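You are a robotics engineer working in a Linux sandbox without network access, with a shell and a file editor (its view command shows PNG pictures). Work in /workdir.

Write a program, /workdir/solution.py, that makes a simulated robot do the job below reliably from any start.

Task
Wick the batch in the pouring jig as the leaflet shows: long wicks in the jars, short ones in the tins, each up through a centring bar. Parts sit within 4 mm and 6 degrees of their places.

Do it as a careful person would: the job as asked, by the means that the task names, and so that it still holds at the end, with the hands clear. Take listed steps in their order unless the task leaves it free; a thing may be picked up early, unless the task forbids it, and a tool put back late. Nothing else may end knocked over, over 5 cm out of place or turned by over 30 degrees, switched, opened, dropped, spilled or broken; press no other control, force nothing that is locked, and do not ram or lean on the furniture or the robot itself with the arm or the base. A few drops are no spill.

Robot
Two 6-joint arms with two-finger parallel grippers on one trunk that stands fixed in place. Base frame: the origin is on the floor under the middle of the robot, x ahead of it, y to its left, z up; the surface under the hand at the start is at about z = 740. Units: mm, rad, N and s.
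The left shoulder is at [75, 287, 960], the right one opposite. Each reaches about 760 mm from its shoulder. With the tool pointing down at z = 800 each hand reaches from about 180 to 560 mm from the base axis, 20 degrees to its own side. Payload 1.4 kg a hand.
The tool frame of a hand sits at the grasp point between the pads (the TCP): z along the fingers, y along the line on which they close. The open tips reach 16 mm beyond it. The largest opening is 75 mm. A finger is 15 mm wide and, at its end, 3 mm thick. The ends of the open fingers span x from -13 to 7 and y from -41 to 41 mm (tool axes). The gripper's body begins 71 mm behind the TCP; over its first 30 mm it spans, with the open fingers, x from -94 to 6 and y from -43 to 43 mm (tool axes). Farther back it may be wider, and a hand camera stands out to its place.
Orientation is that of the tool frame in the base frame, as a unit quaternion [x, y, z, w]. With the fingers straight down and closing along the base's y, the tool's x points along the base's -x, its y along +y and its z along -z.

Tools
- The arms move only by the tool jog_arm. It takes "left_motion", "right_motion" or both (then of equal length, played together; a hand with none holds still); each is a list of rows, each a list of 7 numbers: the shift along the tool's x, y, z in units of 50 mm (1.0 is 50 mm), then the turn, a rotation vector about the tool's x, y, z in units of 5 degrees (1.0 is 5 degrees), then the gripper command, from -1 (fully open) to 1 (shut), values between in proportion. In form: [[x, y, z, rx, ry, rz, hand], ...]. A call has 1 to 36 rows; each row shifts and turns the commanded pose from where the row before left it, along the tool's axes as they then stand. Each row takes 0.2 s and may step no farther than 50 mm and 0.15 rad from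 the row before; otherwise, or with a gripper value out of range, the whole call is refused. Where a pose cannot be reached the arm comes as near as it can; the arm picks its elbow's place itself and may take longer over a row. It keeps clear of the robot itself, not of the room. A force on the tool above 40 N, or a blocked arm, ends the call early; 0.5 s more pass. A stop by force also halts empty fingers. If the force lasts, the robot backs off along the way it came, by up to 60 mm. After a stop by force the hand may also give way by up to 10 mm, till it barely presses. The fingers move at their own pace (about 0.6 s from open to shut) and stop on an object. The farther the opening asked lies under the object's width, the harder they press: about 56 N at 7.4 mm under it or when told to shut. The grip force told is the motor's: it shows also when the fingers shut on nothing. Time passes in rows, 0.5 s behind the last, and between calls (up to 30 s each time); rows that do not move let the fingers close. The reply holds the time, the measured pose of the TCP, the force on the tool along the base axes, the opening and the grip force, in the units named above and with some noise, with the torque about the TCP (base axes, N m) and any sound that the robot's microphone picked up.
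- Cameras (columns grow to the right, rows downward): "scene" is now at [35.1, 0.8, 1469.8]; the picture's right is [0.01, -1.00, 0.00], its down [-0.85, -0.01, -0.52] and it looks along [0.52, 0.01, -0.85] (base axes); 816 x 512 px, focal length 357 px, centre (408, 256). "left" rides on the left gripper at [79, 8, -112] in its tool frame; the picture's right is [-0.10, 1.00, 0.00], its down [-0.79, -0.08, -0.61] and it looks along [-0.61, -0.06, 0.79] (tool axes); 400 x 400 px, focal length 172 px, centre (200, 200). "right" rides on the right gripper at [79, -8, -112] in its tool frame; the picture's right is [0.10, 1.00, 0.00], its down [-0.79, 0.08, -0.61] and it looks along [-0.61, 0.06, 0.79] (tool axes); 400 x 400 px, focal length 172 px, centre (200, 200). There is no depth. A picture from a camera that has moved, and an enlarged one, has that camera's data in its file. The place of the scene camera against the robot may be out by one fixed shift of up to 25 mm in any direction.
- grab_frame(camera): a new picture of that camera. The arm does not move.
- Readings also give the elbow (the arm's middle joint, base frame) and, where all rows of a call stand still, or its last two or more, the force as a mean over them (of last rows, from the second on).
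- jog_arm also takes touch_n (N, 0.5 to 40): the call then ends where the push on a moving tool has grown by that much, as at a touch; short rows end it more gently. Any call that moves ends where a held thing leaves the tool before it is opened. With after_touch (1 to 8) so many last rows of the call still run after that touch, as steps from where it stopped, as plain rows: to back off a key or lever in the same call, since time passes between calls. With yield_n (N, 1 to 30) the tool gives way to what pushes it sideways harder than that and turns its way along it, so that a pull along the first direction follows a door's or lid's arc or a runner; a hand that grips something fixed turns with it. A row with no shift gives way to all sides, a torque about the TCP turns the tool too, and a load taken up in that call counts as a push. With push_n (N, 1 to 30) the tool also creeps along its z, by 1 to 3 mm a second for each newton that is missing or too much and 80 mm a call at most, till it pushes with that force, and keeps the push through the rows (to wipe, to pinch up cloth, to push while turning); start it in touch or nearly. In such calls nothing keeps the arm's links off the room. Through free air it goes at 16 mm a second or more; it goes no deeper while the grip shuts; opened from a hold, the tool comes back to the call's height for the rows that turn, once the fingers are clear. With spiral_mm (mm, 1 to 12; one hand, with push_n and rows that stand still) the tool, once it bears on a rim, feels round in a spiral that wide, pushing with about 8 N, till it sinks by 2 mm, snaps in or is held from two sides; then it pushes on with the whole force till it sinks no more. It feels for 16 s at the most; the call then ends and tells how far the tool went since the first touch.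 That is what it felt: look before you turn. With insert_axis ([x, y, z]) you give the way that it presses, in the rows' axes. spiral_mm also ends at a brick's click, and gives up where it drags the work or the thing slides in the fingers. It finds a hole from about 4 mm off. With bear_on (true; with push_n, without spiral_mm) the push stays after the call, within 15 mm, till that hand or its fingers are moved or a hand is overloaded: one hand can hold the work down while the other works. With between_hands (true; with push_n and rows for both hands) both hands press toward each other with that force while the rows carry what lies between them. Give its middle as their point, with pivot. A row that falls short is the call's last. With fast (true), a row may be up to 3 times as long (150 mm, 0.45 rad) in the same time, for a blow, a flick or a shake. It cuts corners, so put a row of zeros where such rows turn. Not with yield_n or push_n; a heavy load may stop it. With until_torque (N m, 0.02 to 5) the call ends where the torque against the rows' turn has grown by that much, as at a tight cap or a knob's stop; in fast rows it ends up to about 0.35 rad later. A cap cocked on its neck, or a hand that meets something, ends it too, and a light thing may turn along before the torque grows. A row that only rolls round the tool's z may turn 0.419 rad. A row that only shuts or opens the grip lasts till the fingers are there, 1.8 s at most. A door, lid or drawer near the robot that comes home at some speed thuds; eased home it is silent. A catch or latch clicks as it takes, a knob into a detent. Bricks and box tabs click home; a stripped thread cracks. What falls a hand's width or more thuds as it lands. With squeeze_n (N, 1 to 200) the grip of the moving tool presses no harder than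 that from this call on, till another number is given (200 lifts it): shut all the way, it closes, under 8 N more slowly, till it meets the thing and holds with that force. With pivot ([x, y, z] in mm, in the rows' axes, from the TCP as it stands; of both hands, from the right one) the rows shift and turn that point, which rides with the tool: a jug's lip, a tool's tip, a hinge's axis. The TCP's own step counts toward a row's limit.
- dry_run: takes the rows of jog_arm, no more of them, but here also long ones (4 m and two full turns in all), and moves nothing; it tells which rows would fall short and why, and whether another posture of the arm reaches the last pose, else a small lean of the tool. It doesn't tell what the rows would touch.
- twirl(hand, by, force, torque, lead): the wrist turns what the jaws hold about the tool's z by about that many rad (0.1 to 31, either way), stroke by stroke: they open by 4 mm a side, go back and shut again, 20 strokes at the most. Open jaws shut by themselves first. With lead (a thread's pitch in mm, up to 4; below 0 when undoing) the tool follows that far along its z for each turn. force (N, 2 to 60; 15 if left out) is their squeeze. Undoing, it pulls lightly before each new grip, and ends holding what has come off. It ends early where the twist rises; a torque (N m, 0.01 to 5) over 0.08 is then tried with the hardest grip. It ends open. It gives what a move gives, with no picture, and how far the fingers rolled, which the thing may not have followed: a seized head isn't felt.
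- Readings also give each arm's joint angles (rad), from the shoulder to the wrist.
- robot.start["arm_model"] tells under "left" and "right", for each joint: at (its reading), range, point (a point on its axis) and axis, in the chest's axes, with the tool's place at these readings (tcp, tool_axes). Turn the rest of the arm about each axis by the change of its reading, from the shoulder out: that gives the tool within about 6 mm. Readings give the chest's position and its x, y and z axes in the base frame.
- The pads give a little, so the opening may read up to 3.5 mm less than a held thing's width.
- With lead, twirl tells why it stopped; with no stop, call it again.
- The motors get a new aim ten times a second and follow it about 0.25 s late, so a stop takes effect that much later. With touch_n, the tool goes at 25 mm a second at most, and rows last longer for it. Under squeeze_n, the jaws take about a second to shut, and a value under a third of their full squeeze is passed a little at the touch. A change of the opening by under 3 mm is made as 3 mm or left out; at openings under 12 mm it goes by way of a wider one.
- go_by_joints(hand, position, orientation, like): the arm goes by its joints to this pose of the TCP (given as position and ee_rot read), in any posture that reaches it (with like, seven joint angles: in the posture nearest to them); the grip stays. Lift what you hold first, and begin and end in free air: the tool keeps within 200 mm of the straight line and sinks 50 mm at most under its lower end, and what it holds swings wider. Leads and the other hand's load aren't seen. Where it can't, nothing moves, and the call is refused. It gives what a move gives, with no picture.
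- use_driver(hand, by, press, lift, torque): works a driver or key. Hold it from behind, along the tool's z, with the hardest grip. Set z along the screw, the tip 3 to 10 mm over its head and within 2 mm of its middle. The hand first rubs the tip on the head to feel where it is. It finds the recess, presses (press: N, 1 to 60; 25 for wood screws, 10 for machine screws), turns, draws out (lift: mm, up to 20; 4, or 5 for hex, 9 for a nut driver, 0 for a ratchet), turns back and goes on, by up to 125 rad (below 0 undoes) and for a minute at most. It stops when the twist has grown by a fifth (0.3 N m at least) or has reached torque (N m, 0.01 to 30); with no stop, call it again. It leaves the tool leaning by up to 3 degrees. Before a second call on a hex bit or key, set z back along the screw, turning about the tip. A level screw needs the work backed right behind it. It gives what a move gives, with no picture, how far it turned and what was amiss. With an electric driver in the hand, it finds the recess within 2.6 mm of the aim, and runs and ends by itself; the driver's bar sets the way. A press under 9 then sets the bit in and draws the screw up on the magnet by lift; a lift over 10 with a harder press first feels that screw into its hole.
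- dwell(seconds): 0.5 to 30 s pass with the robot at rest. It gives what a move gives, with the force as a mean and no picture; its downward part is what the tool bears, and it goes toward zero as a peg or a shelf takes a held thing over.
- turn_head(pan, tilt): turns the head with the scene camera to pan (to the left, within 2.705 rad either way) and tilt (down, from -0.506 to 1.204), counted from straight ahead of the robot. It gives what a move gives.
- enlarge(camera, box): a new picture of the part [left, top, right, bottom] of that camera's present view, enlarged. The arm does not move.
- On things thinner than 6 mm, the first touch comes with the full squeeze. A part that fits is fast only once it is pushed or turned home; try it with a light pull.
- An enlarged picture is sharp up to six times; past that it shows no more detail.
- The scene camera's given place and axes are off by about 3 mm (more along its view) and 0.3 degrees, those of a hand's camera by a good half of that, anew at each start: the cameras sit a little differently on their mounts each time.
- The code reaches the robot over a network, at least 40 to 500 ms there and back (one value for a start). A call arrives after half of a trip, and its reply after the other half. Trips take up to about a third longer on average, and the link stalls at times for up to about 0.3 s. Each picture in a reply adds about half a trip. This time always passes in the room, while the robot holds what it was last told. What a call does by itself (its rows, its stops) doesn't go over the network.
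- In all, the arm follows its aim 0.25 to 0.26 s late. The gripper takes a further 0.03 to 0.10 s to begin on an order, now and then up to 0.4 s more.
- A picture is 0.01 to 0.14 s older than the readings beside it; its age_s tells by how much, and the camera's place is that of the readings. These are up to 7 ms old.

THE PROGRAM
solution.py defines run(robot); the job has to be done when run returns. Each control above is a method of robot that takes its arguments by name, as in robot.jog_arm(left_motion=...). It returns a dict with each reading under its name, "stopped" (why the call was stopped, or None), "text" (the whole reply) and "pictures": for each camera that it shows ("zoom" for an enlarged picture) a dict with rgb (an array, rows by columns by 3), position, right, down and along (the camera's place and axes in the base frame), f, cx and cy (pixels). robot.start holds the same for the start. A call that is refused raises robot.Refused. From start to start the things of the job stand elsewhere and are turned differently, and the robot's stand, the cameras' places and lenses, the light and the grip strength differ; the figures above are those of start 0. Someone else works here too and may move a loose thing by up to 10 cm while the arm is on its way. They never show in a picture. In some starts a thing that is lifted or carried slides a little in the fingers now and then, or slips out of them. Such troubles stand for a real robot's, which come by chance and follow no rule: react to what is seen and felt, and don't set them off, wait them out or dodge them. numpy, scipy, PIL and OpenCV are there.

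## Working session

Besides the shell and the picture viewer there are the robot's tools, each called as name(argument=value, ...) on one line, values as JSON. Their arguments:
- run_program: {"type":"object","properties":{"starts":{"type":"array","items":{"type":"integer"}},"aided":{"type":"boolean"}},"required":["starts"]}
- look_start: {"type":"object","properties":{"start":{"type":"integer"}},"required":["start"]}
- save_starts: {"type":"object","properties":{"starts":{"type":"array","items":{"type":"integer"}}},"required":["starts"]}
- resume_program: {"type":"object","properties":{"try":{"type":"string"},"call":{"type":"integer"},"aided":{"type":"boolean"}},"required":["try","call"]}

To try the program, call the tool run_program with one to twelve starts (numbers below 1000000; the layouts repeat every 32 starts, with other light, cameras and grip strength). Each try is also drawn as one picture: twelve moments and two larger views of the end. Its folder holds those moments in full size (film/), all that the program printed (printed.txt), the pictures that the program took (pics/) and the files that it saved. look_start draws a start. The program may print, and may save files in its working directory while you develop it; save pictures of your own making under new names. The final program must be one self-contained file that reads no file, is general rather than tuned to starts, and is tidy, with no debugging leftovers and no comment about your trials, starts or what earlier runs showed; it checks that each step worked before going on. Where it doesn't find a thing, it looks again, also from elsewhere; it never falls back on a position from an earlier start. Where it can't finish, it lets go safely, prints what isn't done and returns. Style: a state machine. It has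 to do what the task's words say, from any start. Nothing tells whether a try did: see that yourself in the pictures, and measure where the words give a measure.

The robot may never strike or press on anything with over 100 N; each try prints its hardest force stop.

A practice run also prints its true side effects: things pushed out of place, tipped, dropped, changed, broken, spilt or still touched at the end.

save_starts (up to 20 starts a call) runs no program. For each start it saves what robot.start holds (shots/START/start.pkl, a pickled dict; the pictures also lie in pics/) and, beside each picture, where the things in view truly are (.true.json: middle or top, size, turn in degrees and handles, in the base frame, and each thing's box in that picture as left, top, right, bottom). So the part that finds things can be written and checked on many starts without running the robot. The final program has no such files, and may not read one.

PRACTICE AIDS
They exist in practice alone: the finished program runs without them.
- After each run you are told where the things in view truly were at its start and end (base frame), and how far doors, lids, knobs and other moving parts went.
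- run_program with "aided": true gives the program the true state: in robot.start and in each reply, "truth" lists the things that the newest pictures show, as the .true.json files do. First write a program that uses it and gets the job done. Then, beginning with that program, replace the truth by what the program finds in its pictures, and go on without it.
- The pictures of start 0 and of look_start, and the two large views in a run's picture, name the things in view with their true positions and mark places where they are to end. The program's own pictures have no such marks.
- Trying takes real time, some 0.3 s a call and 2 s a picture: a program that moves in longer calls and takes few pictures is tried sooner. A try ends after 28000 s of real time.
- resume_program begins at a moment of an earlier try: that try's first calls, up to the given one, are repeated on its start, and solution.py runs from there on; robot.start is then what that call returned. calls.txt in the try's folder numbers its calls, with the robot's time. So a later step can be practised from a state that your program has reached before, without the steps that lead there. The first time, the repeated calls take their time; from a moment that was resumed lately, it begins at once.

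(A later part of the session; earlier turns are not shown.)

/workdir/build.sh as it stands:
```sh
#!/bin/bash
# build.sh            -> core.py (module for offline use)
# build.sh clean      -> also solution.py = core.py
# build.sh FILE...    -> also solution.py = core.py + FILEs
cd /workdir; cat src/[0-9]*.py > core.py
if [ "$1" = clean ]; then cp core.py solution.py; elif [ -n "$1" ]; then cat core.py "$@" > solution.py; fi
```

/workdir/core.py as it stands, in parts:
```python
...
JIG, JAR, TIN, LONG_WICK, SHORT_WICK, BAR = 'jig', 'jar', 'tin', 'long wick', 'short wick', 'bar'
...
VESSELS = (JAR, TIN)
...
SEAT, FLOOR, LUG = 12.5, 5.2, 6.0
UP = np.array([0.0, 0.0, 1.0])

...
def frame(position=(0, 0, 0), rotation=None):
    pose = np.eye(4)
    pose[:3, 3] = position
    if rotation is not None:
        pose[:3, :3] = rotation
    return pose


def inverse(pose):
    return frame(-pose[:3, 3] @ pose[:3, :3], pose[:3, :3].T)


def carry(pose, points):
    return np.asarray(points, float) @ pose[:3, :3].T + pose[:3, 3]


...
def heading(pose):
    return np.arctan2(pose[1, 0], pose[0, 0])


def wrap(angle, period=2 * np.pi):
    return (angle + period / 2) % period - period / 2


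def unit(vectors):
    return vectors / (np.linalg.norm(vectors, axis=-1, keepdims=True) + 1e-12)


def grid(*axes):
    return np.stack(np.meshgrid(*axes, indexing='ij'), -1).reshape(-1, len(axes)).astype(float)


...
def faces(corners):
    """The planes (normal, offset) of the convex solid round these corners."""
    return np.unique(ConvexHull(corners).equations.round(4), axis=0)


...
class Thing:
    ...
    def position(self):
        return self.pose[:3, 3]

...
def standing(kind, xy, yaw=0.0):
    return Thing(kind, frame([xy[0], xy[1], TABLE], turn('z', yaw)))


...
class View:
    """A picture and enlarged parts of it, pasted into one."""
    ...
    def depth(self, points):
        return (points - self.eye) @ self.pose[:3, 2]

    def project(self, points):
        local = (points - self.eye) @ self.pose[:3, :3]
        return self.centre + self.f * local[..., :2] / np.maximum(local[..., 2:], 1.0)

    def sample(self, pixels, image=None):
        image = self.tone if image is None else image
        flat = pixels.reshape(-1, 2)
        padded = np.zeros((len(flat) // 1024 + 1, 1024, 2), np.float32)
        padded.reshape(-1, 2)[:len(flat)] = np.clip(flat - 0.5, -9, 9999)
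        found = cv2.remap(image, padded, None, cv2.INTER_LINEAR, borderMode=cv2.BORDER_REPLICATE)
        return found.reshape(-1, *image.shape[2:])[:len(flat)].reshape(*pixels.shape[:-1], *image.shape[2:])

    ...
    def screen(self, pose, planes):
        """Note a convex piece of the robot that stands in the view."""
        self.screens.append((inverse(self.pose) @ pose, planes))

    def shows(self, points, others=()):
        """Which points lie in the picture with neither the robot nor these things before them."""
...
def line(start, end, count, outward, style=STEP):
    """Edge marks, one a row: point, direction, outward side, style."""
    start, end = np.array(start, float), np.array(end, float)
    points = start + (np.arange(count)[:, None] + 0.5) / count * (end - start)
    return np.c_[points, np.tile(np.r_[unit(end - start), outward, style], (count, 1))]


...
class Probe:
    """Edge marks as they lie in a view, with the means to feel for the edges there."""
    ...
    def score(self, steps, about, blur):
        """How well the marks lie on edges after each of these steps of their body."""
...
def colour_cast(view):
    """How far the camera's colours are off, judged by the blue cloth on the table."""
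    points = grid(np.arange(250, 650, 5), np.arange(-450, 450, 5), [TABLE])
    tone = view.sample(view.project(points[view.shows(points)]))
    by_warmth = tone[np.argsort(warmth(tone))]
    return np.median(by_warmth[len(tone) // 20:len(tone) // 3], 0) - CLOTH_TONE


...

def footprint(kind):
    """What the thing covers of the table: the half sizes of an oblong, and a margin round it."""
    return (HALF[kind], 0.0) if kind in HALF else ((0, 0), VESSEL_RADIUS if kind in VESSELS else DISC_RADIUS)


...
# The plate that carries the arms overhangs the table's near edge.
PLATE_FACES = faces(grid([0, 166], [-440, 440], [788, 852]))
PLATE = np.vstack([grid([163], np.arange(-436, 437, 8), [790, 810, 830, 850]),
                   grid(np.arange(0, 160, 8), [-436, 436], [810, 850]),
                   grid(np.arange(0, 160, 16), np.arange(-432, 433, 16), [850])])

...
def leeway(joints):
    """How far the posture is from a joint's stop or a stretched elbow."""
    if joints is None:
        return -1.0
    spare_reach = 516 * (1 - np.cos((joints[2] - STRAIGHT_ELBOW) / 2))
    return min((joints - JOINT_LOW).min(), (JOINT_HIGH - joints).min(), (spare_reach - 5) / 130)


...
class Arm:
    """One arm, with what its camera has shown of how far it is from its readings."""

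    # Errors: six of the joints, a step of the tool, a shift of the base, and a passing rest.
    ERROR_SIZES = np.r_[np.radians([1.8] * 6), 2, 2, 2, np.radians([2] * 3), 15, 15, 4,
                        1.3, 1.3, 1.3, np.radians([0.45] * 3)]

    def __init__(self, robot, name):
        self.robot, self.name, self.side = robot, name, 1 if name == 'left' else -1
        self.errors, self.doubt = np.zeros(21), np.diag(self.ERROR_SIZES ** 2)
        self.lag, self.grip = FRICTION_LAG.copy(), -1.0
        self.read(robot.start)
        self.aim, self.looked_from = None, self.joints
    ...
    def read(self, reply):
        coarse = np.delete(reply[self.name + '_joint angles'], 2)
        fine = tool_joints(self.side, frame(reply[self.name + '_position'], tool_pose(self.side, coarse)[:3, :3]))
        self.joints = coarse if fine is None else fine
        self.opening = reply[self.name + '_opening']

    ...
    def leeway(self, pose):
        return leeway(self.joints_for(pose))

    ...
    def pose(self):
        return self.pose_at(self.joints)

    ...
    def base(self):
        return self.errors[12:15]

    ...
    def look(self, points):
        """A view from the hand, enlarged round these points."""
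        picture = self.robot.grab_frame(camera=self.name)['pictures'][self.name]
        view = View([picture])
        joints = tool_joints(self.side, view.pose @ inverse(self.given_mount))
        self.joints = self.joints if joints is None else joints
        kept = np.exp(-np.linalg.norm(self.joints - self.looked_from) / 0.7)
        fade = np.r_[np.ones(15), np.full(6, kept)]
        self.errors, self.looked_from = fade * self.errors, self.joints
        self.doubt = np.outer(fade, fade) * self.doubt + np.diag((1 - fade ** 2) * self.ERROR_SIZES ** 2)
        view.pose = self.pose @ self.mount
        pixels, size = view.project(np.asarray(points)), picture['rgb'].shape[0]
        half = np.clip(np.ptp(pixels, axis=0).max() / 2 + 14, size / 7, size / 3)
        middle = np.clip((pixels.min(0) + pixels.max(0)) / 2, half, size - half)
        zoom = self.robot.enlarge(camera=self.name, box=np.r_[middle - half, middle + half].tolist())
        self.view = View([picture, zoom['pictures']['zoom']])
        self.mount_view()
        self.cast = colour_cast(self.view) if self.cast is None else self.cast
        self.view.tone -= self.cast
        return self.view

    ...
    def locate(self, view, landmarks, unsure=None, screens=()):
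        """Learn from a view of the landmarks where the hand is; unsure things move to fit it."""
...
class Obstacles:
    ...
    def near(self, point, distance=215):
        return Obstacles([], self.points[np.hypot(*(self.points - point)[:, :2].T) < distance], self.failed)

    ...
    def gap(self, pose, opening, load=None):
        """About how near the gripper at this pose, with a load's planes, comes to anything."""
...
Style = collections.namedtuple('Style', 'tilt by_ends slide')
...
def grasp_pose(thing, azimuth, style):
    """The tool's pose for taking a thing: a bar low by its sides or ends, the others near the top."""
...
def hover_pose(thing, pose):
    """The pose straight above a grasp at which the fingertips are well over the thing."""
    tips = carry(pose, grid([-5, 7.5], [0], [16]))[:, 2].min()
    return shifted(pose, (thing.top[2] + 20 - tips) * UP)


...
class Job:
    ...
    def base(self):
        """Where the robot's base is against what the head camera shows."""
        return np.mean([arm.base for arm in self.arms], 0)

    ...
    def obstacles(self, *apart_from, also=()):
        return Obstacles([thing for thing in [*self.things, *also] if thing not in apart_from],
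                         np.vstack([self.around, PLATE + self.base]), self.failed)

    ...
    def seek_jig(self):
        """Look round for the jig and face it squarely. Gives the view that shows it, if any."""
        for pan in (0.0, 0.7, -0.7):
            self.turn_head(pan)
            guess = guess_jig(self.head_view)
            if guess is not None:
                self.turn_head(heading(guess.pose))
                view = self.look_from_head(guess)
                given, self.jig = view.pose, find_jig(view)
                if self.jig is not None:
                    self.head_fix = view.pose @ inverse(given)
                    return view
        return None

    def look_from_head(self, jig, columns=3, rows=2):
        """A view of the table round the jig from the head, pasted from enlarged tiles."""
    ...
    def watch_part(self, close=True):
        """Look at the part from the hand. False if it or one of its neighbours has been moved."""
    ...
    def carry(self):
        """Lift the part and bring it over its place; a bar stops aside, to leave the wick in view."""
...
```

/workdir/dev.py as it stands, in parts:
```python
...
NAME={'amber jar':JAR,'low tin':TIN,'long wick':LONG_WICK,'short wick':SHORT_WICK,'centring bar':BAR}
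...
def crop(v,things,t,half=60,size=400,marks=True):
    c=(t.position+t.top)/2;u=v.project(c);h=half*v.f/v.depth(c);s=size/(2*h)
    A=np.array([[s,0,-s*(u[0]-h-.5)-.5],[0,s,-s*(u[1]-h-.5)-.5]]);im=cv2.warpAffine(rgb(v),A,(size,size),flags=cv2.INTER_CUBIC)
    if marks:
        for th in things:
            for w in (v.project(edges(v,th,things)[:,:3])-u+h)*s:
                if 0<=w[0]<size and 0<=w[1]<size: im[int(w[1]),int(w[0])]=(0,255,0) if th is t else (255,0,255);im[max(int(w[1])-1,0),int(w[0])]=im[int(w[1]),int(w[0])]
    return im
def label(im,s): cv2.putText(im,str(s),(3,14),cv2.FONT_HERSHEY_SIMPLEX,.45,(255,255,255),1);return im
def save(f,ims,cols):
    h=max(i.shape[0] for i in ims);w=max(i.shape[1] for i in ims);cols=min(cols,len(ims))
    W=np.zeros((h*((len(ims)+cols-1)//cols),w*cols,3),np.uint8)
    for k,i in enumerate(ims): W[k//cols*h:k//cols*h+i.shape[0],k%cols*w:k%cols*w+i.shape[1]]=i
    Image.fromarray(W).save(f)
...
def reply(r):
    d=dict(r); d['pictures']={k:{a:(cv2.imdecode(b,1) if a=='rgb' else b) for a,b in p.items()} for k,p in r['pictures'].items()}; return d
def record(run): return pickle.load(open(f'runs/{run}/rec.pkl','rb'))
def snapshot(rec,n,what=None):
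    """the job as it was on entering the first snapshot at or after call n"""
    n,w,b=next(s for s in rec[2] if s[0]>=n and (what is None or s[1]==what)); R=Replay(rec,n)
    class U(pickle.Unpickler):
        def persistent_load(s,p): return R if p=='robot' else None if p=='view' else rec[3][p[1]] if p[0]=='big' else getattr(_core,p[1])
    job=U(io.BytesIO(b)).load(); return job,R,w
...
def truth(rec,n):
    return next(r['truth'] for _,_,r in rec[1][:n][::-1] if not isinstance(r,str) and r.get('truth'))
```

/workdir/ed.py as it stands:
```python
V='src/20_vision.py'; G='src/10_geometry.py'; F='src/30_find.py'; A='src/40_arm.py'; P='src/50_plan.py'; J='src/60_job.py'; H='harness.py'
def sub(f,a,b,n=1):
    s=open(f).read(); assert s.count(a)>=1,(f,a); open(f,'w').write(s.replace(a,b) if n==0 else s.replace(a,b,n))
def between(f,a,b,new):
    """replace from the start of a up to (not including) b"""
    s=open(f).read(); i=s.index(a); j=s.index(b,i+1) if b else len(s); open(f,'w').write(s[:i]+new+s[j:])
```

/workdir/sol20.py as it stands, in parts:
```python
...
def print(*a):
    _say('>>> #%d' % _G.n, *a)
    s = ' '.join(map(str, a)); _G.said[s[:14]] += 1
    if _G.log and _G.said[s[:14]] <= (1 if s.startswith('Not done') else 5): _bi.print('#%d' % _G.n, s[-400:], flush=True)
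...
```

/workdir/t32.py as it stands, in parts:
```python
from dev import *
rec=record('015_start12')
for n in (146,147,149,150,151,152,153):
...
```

```bash
cd /workdir; export OMP_NUM_THREADS=1 OPENBLAS_NUM_THREADS=1; python - <<'EOF'
from dev import *
ims=[]
rec=record('020_start74')
job,R,_=snapshot(rec,180,'survey')
while rec[1][R.n][0]!='enlarge': R.n+=1
v=job.look_from_head(job.jig); t=standing(JAR,(281,358)); t.pose[2,3]-=7
ims.append(crop(v,[],t,110,500,False))
rec2=record('015_start12')
n=151
while rec2[1][n][0]!='enlarge': n+=1
v=View([reply(l[2])['pictures']['zoom'] for l in rec2[1][n:n+6]]); t=standing(JAR,(592,-217)); t.pose[2,3]-=7
ims.append(crop(v,[],t,110,500,False))
t=standing(JAR,(281,358)); t.pose[2,3]-=7
for n,w,_ in rec[2]:
    if w=='search' and 185<n<330 and len(ims)<9:
        job,R,_=snapshot(rec,n,w)
        k=R.n
        while rec[1][k][0]!='grab_frame': k+=1
        v=View([reply(rec[1][k][2])['pictures'][rec[1][k][1]['camera']],reply(rec[1][k+1][2])['pictures']['zoom']])
        c=(t.position+t.top)/2
        if v.shows(c[None])[0] and v.depth(c)<330: ims.append(label(crop(v,[],t,70,500,False),k+2))
save('v/m.png',ims,3)
EOF
```

```text
Traceback (most recent call last):
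  File "<stdin>", line 6, in <module>
  File "/workdir/core.py", line 1435, in look_from_head
    pixels = self.head_view.project(carry(jig.pose, grid([-260, 310], [-520, 500], [0, 100])))
             ^^^^^^^^^^^^^^^^^^^^^^
AttributeError: 'NoneType' object has no attribute 'project'
```

View /workdir/v/m.png

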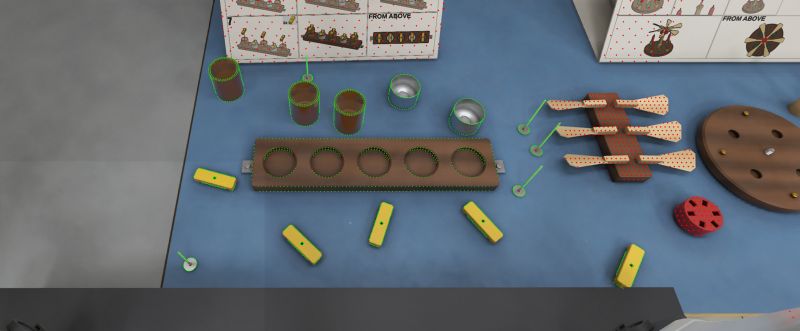

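```bash
cd /workdir; export OMP_NUM_THREADS=1 OPENBLAS_NUM_THREADS=1; cat >> dev.py <<'EOF'
def head(rec,n):
    """(job, head view) of the first survey at or after call n"""
    job,R,_=snapshot(rec,n,'survey'); k=R.n
    while not (rec[1][k][0]=='enlarge' and rec[1][k][1]['camera']=='scene'): k+=1
    v=View([reply(l[2])['pictures']['zoom'] for l in rec[1][k:k+6]]); v.pose=job.head_fix@v.pose
    v.screen(frame(job.base),PLATE_FACES); v.tone-=colour_cast(v); return job,v
def hand(rec,n):
    """(job, hand view) of the search state at or after call n, located"""
    job,R,_=snapshot(rec,n,'search'); k=R.n
    while rec[1][k][0]!='grab_frame': k+=1
    arm=next(a for a in job.arms if a.name==rec[1][k][1]['camera']); arm.read(next(l[2] for l in rec[1][:k][::-1] if l[0] in('jog_arm','go_by_joints'))); R.n=k
    v=arm.look(job.jig.position[None]); arm.locate(v,job.things); return job,v
EOF
python - <<'EOF'
from dev import *
ims=[]
rec=record('020_start74'); job,v=head(rec,180); t=standing(JAR,(281,358)); t.pose[2,3]-=7
ims.append(crop(v,[],t,110,500,False))
rec2=record('015_start12')
n=151
while rec2[1][n][0]!='enlarge': n+=1
v=View([reply(l[2])['pictures']['zoom'] for l in rec2[1][n:n+6]]); t=standing(JAR,(592,-217)); t.pose[2,3]-=7
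ims.append(crop(v,[],t,110,500,False))
t=standing(JAR,(281,358)); t.pose[2,3]-=7
for n,w,_ in rec[2]:
    if w=='search' and 185<n<330 and len(ims)<9:
        try: job,v=hand(rec,n)
        except Exception as e: continue
        c=(t.position+t.top)/2
        if v.shows(c[None])[0] and v.depth(c)<330: ims.append(label(crop(v,[],t,70,500,False),n))
save('v/m.png',ims,3)
EOF
```

```text
(no output)
```

View /workdir/v/m.png

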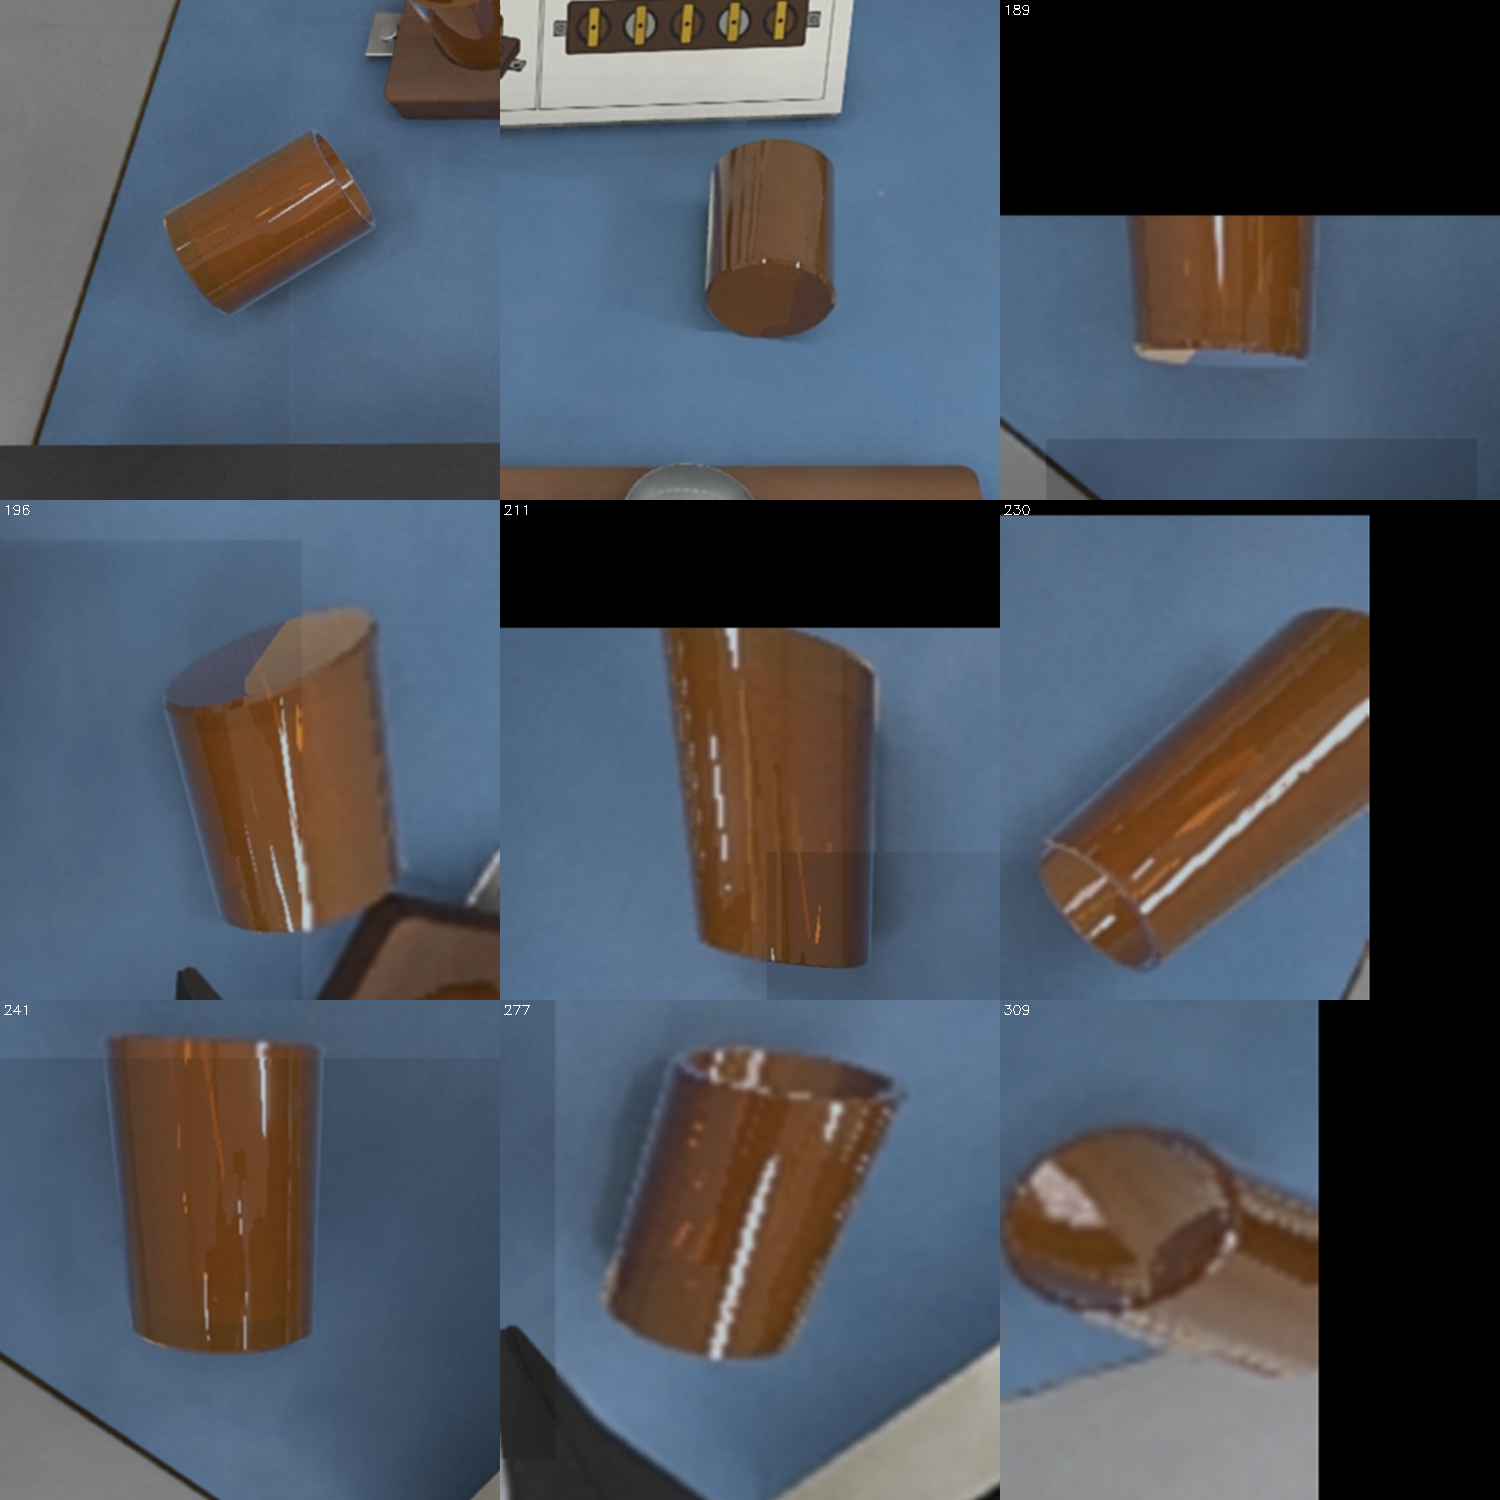

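```bash
cd /workdir; export OMP_NUM_THREADS=1 OPENBLAS_NUM_THREADS=1; grep -n "CHOOSE\|>>>" runs/020_start81/log.txt | cut -c1-150 | head -24; cat > t46.py <<'EOF'
from dev import *
import core
rec=record('020_start81'); job,R,_=snapshot(rec,0,'choose')
bar=min((t for t in job.loose if t.kind==BAR),key=lambda t:t.position[0]); print(bar.position,np.degrees(heading(bar.pose)),job.base,[a.name for a in job.arms],[a.base for a in job.arms])
print([(t['centre'],t['yaw']) for t in truth(rec,12) if t['name']=='centring bar'])
ob=job.obstacles(bar).near(bar.position); arm=job.arms[0]
for ends in (0,1):
  for k in (0,1):
    az=heading(bar.pose)+k*np.pi+ends*np.pi/2
    for slide in ((-3,-7) if ends else (-28,-22,0,22,28)):
        row=[]
        for tilt in range(-56,57,8):
            pose=grasp_pose(bar,az,Style(np.radians(tilt),ends,slide))
            row.append('%5.2f/%3.0f'%(min(arm.leeway(pose),arm.leeway(hover_pose(bar,pose))),ob.gap(pose,75 if ends else 29)))
        print(ends,'%4.0f'%np.degrees(wrap(az)),'%3d'%slide,' '.join(row))
j,v=head(rec,40); save('v/m.png',[crop(v,j.things,bar,150,700)],1)
EOF
python t46.py
```

```text
10:#37 t=68 CHOOSE tin at [638.8 233.7] -> 3 left tilt 32 az 30/15 open 74 gap 13/6
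22:#74 t=126 CHOOSE tin at [557.8  93.9] -> 1 left tilt -12 az -135/-105 open 74 gap 14/6
34:#104 t=176 CHOOSE jar at [386.3 191.9] -> 0 left tilt 0 az 60/0 open 74 gap 44/15
46:#129 t=219 CHOOSE jar at [428.2 438.3] -> 2 left tilt 0 az 75/90 open 74 gap 16/18
58:#157 t=262 CHOOSE jar at [572.1 379.7] -> 4 left tilt 24 az 15/-15 open 74 gap 20/33
61:>>> #163 Setback: the jar or a thing near it is not where it was
63:#170 t=277 CHOOSE jar at [591.7 317.2] -> 4 left tilt 24 az 0/-15 open 74 gap 21/33
75:#202 t=328 CHOOSE short wick at [294.5 492.4] -> 3 left tilt 0 az 120/75 open 30 gap 49/9
90:#237 t=385 CHOOSE short wick at [304.7 348.6] -> 1 left tilt 0 az -15/-75 open 30 gap 13/11
105:#270 t=435 CHOOSE long wick at [611.2  23.5] -> [407.3 101.6 740. ] left tilt 38 az -30/15 open 30 gap 21/52
117:#303 t=486 CHOOSE long wick at [405.9 100.7] -> 2 left tilt 0 az 60/-75 open 30 gap 74/9
132:#335 t=536 CHOOSE long wick at [631.3  66.1] -> [407.3 101.6 740. ] left tilt 38 az -30/15 open 30 gap 28/52
144:#371 t=592 CHOOSE long wick at [407.2 102.2] -> 0 left tilt 0 az 60/0 open 30 gap 74/9
159:#412 t=653 CHOOSE long wick at [784.6 213.6] -> [463.9  45.  740. ] left tilt 64 az -15/-60 open 30 gap 32/41
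171:#455 t=722 CHOOSE long wick at [464.7  43.8] -> 4 left tilt -12 az -135/105 open 30 gap 115/10
186:#490 t=783 CHOOSE bar at [457.4 120.8] -> 1 left tilt 0 az -109/45 open 40 gap 26/22
204:#528 t=848 CHOOSE bar at [314.  270.4] -> 3 left tilt 8 az 58/45 open 40 gap 15/20
222:#569 t=912 CHOOSE bar at [244.4 436.6] -> 2 left tilt -12 az 55/45 open 40 gap 22/39
241:#608 t=973 CHOOSE bar at [639.8 -37. ] -> [396.1 180.8 740. ] left tilt 50 az -55/30 ENDS SLIDE open 75 gap 10/11
253:#642 t=1032 CHOOSE bar at [393.5 179.5] -> 0 left tilt 0 az -60/45 open 40 gap 37/38
272:>>> #684 Setback: no hand can take the bar
274:>>> #691 Setback: no hand can take the bar
276:>>> #697 Setback: no hand can take the bar
278:>>> #703 Setback: no hand can take the bar
[192.9  348.49 740.  ] 59.80449034317087 [17.77  2.11 -0.14] ['left'] [array([17.77,  2.11, -0.14])]
[([188.0, 345.0, 748.0], 60.0), ([239.0, 434.0, 748.0], 55.0), ([309.0, 267.0, 748.0], -122.0), ([453.0, 117.0, 748.0], 71.0), ([635.0, -41.0, 748.0], 35.0)]
0   60 -28  0.50/-37  0.60/-22  0.70/-15  0.63/-21  0.52/-19  0.40/-17  0.29/-17  0.19/-18  0.09/-21  0.01/-20 -0.04/-21 -0.06/-20 -0.03/-20  0.03/-20 -0.30/-27
0   60 -22  0.48/-37  0.59/-22  0.69/-15  0.65/-19  0.54/-19  0.43/-16  0.31/-17  0.20/-18  0.11/-21  0.02/-20 -0.04/-21 -0.07/-20 -0.05/-19  0.02/-20 -0.24/-27
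0   60   0  0.41/-37  0.52/-23  0.63/ -7  0.73/-11  0.63/-13  0.51/-15  0.39/-16  0.28/-18  0.17/-21  0.07/-20 -0.01/-21 -0.08/-20 -0.10/-20 -0.07/-21  0.03/-27
0   60  22  0.34/-37  0.45/-36  0.57/-17  0.68/ -4  0.72/ -7  0.60/-11  0.48/-15  0.36/-18  0.24/-21  0.13/-20  0.03/-20 -0.06/-21 -0.12/-20 -0.15/-20 -0.09/-27
0   60  28  0.32/-37  0.43/-36  0.55/-22  0.66/ -3  0.75/ -6  0.62/ -9  0.50/-15  0.38/-18  0.26/-20  0.15/-20  0.04/-21 -0.05/-21 -0.12/-20 -0.16/-21 -0.12/-27
0 -120 -28  0.18/-37  0.07/-42 -0.02/-42 -0.08/-37 -0.10/-27 -0.08/-20 -0.21/-17 -0.37/-18 -0.51/-21 -0.61/-19 -0.70/-17 -0.78/-15 -0.84/-13 -0.90/-13 -0.95/-11
0 -120 -22  0.21/-37  0.09/-42  0.00/-46 -0.06/-39 -0.10/-28 -0.08/-20 -0.15/-17 -0.33/-18 -0.48/-21 -0.59/-21 -0.69/-19 -0.77/-15 -0.84/-15 -0.90/-14 -0.95/-13
0 -120   0  0.29/-37  0.18/-39  0.09/-42  0.01/-38 -0.06/-27 -0.08/-20 -0.05/-17 -0.16/-18 -0.35/-21 -0.50/-21 -0.62/-20 -0.72/-19 -0.80/-19 -0.87/-17 -0.93/-15
0 -120  22  0.37/-37  0.26/-39  0.17/-47  0.08/-38 -0.00/-27 -0.05/-17 -0.06/-17 -0.02/-18 -0.19/-21 -0.39/-20 -0.54/-21 -0.66/-20 -0.76/-19 -0.84/-19 -0.91/-20
0 -120  28  0.39/-37  0.28/-43  0.19/-43  0.10/-36  0.02/-27 -0.04/-16 -0.06/-17 -0.03/-18 -0.14/-21 -0.35/-21 -0.51/-21 -0.64/-19 -0.75/-19 -0.83/-20 -0.90/-21
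1  150  -3  0.39/-44  0.29/-41  0.21/-45  0.13/-39  0.06/-26  0.02/-15  0.02/-17  0.06/-18 -0.01/-21 -0.19/-20 -0.35/-18 -0.48/-14 -0.59/-12 -0.68/-10 -0.77/-12
1  150  -7  0.38/-44  0.28/-40  0.19/-45  0.12/-37  0.05/-27  0.02/-15  0.02/-17  0.06/-18 -0.04/-21 -0.22/-20 -0.37/-18 -0.49/-12 -0.60/-12 -0.69/-10 -0.77/-12
1  -30  -3  0.48/-37  0.59/-22  0.69/-17  0.68/-17  0.56/-17  0.45/-11  0.34/-17  0.24/-18  0.15/-21  0.08/-21  0.03/-21  0.01/-21  0.03/-21  0.09/-21 -0.24/-28
1  -30  -7  0.49/-37  0.60/-22  0.70/-17  0.66/-17  0.55/-17  0.44/-12  0.33/-17  0.23/-18  0.14/-21  0.07/-21  0.03/-20  0.01/-20  0.03/-20  0.03/-21 -0.28/-27
```

View /workdir/v/m.png

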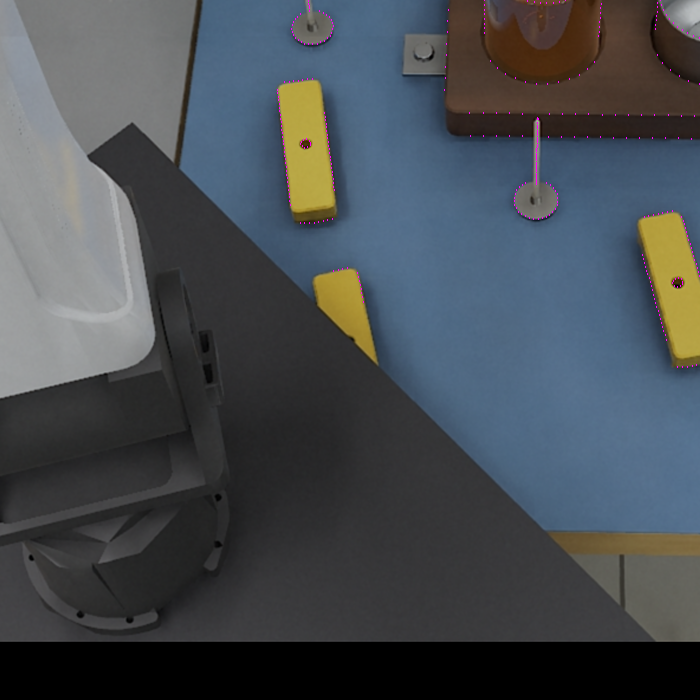

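```bash
cd /workdir; export OMP_NUM_THREADS=1 OPENBLAS_NUM_THREADS=1; cat > t47.py <<'EOF'
from dev import *
def plate_shift(view):
    marks = line((160, -420, 850), (160, 420, 850), 80, (1, 0, 0))
    steps = grid(np.arange(-35, 36,.5), [0], [0], [0], [0], [0])
    s=Probe(view, marks[view.shows(marks[:, :3])]).score(steps, np.zeros(3), 1.5)
    return steps[s.argmax(), 0],s.max(),np.sort(s[np.abs(steps[:,0]-steps[s.argmax(),0])>6])[-1]
for d in sorted(glob.glob('runs/0[12][90]_*')):
    run=os.path.basename(d)
    if not os.path.exists(d+'/rec.pkl'): continue
    rec=record(run)
    try: job,R,_=snapshot(rec,0,'choose')
    except Exception as e: print(run,e); continue
    k=[i for i,l in enumerate(rec[1][:12]) if l[0]=='grab_frame'][-1]
    v=View([reply(rec[1][k][2])['pictures']['scene']]); v.pose=job.head_fix@v.pose
    T=[t for t in truth(rec,k+1) if t['name'] in NAME]
    near=[(t.position-min(T,key=lambda u:np.linalg.norm(np.array(u['centre'][:2])-t.position[:2]))['centre'])[:2] for t in job.loose if t.position[0]<330]
    print(run,'plate %.1f (%.2f vs %.2f)'%plate_shift(v),'parts',np.median(near,0) if near else '','bases',[a.errors[12:15] for a in job.arms])
EOF
python t47.py
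```

```text
019_start13 plate -4.0 (0.74 vs 0.56) parts [-8.58 -9.78] bases [array([ -4.62, -12.31,  -0.27]), array([ 2.82, -5.75,  0.89])]
019_start14 plate 6.5 (0.63 vs 0.18) parts [ 1.68 -8.98] bases [array([ 5.8 , -8.04, -0.47]), array([ 1.37, -7.88, -0.62])]
019_start15 plate -5.0 (0.71 vs 0.44) parts [-9.25  4.06] bases [array([-1.11,  3.6 , -0.05]), array([-2.17,  3.43,  0.76])]
019_start17 
019_start2 plate -7.0 (0.69 vs 0.17) parts [-11.86  -7.02] bases [array([-18.41,  -8.79,  -2.14]), array([-6.13, -3.58,  0.05])]
019_start20 plate 2.0 (0.68 vs 0.18) parts [-3.12 -7.49] bases [array([ 4.3 , -7.77,  0.24]), array([-10.02,  -7.73,  -2.17])]
019_start23 plate -3.0 (0.74 vs 0.65) parts  bases [array([-14.32,  -4.42,  -1.09]), array([12.21, -8.48,  2.76])]
019_start24 plate 12.0 (0.59 vs 0.56) parts [ 7.48 -2.8 ] bases [array([14.9 , -0.79,  0.04]), array([-2.43, -3.3 , -0.67])]
019_start25 plate 2.5 (0.64 vs 0.54) parts [ -1.99 -10.86] bases [array([ -0.36, -12.22,  -0.47]), array([-2.33, -8.75, -0.67])]
019_start26 plate -1.5 (0.64 vs 0.17) parts [-5.36  6.47] bases [array([1.4 , 3.28, 0.43]), array([-4.4 , 10.78, -0.33])]
019_start48 plate -2.0 (0.68 vs 0.11) parts [-6.97 -9.61] bases [array([ -1.55, -12.84,  -0.12]), array([-4.36, -8.45, -0.84])]
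019_start9 plate 17.5 (0.70 vs 0.13) parts [12.33  1.76] bases [array([19.84, -4.03,  0.34]), array([ 6.75, -1.02, -1.47])]
020_start65 plate -2.0 (0.56 vs 0.48) parts [-6.32 -9.68] bases [array([ -2.07, -11.05,  -0.28]), array([-4.19, -8.53, -0.32])]
020_start66 plate -9.5 (0.47 vs 0.18) parts [-11.85  11.79] bases [array([-22.57,   6.77,  -1.89]), array([-5.71, 12.74, -0.13])]
020_start68 plate 2.0 (0.66 vs 0.17) parts [-2.48  5.52] bases [array([-3.  ,  2.07, -0.98]), array([-16.46,   5.25,  -2.02])]
020_start70 plate -4.5 (0.71 vs 0.61) parts [-8.55  6.98] bases [array([-10.21,   6.45,  -0.7 ]), array([-0.38,  2.35,  0.33])]
020_start71 plate -5.5 (0.66 vs 0.10) parts [-9.35 14.65] bases [array([ 3.89, 11.63,  0.06]), array([ 0.79, 17.53,  0.32])]
020_start72 plate 14.5 (0.61 vs 0.54) parts [ -0.81 -11.44] bases [array([  5.35, -13.8 ,  -0.48]), array([-13.59,  -6.68,  -2.01])]
020_start73 plate -4.0 (0.68 vs 0.13) parts [-8.62 -4.34] bases [array([ 5.1 , -6.26, -0.95]), array([-13.26,  -8.79,  -0.56])]
020_start74 plate 20.0 (0.66 vs 0.16) parts [15.57 -5.78] bases [array([19.44, -7.58, -0.5 ]), array([30.62, -5.58,  0.73])]
020_start75 plate 12.0 (0.61 vs 0.59) parts [ 5.88 -1.02] bases [array([ 9.28, -6.34, -1.12]), array([ 3.74, -0.17, -0.62])]
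020_start81 plate 9.5 (0.75 vs 0.17) parts [5.42 3.37] bases [array([17.77,  2.11, -0.14])]
020_start82 plate 4.0 (0.62 vs 0.53) parts [ -0.93 -16.64] bases [array([ -1.81, -21.16,  -0.68]), array([-21.48, -15.81,  -2.94])]
020_start90 plate -7.0 (0.63 vs 0.14) parts [-10.36  -3.48] bases [array([-3.75, -4.44, -1.48]), array([-8.47,  0.38,  0.07])]
```

```bash
cd /workdir; export OMP_NUM_THREADS=1 OPENBLAS_NUM_THREADS=1; python - <<'EOF'
from ed import *
sub(F,"def footprint(kind)",'''def plate_shift(view):
    """How far ahead of its true place a head view has the front edge of the robot's plate."""
    shifts = np.arange(-36.0, 37.0)
    points = grid(PLATE_EDGE + shifts, np.arange(-400, 401, 8), [PLATE_TOP])
    profile = np.median(view.sample(view.project(points)).reshape(len(shifts), -1, 3), 1)
    change = np.linalg.norm(profile[4:] - profile[:-4], axis=1)
    first = np.argmax(change > 0.4 * change.max())
    return shifts[2 + first + change[first:first + 6].argmax()]


def footprint(kind)''')
sub(G,"UP = np.array","PLATE_EDGE, PLATE_TOP = 164.5, 850.0\nUP = np.array")
s=open('t47.py').read()
s=s[:s.index('def plate_shift')]+s[s.index('for d in'):]
s=s.replace("'plate %.1f (%.2f vs %.2f)'%plate_shift(v)","'plate %.1f'%plate_shift(v)").replace(",'bases',[a.errors[12:15] for a in job.arms]","")
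open('t47.py','w').write(s)
EOF
./build.sh; python t47.py
```

```text
019_start13 plate -9.0 parts [-8.58 -9.78]
019_start14 plate 1.0 parts [ 1.68 -8.98]
019_start15 plate -9.0 parts [-9.25  4.06]
019_start17 
019_start2 plate -12.0 parts [-11.86  -7.02]
019_start20 plate -2.0 parts [-3.12 -7.49]
019_start23 plate -7.0 parts 
019_start24 plate 7.0 parts [ 7.48 -2.8 ]
019_start25 plate -3.0 parts [ -1.99 -10.86]
019_start26 plate -6.0 parts [-5.36  6.47]
019_start48 plate -6.0 parts [-6.97 -9.61]
019_start9 plate 13.0 parts [12.33  1.76]
020_start65 plate -6.0 parts [-6.32 -9.68]
020_start66 plate -14.0 parts [-11.85  11.79]
020_start68 plate -3.0 parts [-2.48  5.52]
020_start70 plate -9.0 parts [-8.55  6.98]
020_start71 plate -10.0 parts [-9.35 14.65]
020_start72 plate 0.0 parts [ -0.81 -11.44]
020_start73 plate -8.0 parts [-8.62 -4.34]
020_start74 plate 15.0 parts [15.57 -5.78]
020_start75 plate 7.0 parts [ 5.88 -1.02]
020_start81 plate 5.0 parts [5.42 3.37]
020_start82 plate 0.0 parts [ -0.93 -16.64]
020_start90 plate -12.0 parts [-10.36  -3.48]
```

```bash
cd /workdir; export OMP_NUM_THREADS=1 OPENBLAS_NUM_THREADS=1; python - <<'EOF'
from ed import *
sub(A,"""PLATE_FACES = faces(grid([0, 166], [-440, 440], [788, 852]))
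PLATE = np.vstack([grid([163], np.arange(-436, 437, 8), [790, 810, 830, 850]),
                   grid(np.arange(0, 160, 8), [-436, 436], [810, 850]),
                   grid(np.arange(0, 160, 16), np.arange(-432, 433, 16), [850])])""",
"""PLATE_FACES = faces(grid([0, PLATE_EDGE + 3], [-440, 440], [788, PLATE_TOP + 2]))
PLATE = np.vstack([grid([PLATE_EDGE], np.arange(-436, 437, 8), [790, 810, 830, PLATE_TOP]),
                   grid(np.arange(0, PLATE_EDGE, 8), [-436, 436], [810, PLATE_TOP]),
                   grid(np.arange(0, PLATE_EDGE, 16), np.arange(-432, 433, 16), [PLATE_TOP])])""")
sub(A,"np.radians([2] * 3), 15, 15, 4,","np.radians([2] * 3), 3, 15, 4,")
sub(J,"""                    self.head_fix = view.pose @ inverse(given)
""","""                    self.head_fix = view.pose @ inverse(given)
                    shift = plate_shift(self.head_view, self.head_fix)
                    for arm in self.arms:
                        arm.base[0] = shift
""")
sub(F,"def plate_shift(view):","def plate_shift(view, fix):")
sub(F,"    points = grid(PLATE_EDGE + shifts, np.arange(-400, 401, 8), [PLATE_TOP])","    points = carry(inverse(fix), grid(PLATE_EDGE + shifts, np.arange(-400, 401, 8), [PLATE_TOP]))")
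sub(F,'"""How far ahead of its true place a head view has the front edge of the robot\'s plate."""','"""How far ahead of its true place a head view, set right by this fix, has the edge of the robot\'s plate."""')
EOF
./build.sh; python - <<'EOF'
from dev import *
ims=[]
for run in ('020_start65','020_start70','020_start82'):
    rec=record(run)
    for k,(n,w,_) in enumerate(rec[2]):
        if w=='watch_part' and rec[2][k-1][1]=='approach':
            job,R,_=snapshot(rec,n,w)
            if job.part.kind in VESSELS:
                job.watch_part(False); v=job.arm.view; p=job.part
                ims.append(label(crop(v,[],p,50,300,False),'%.0f'%np.degrees(np.arccos(unit(v.eye-p.top)[2]))))
save('v/m.png',ims[:15],5)
EOF
```

```text
(no output)
```

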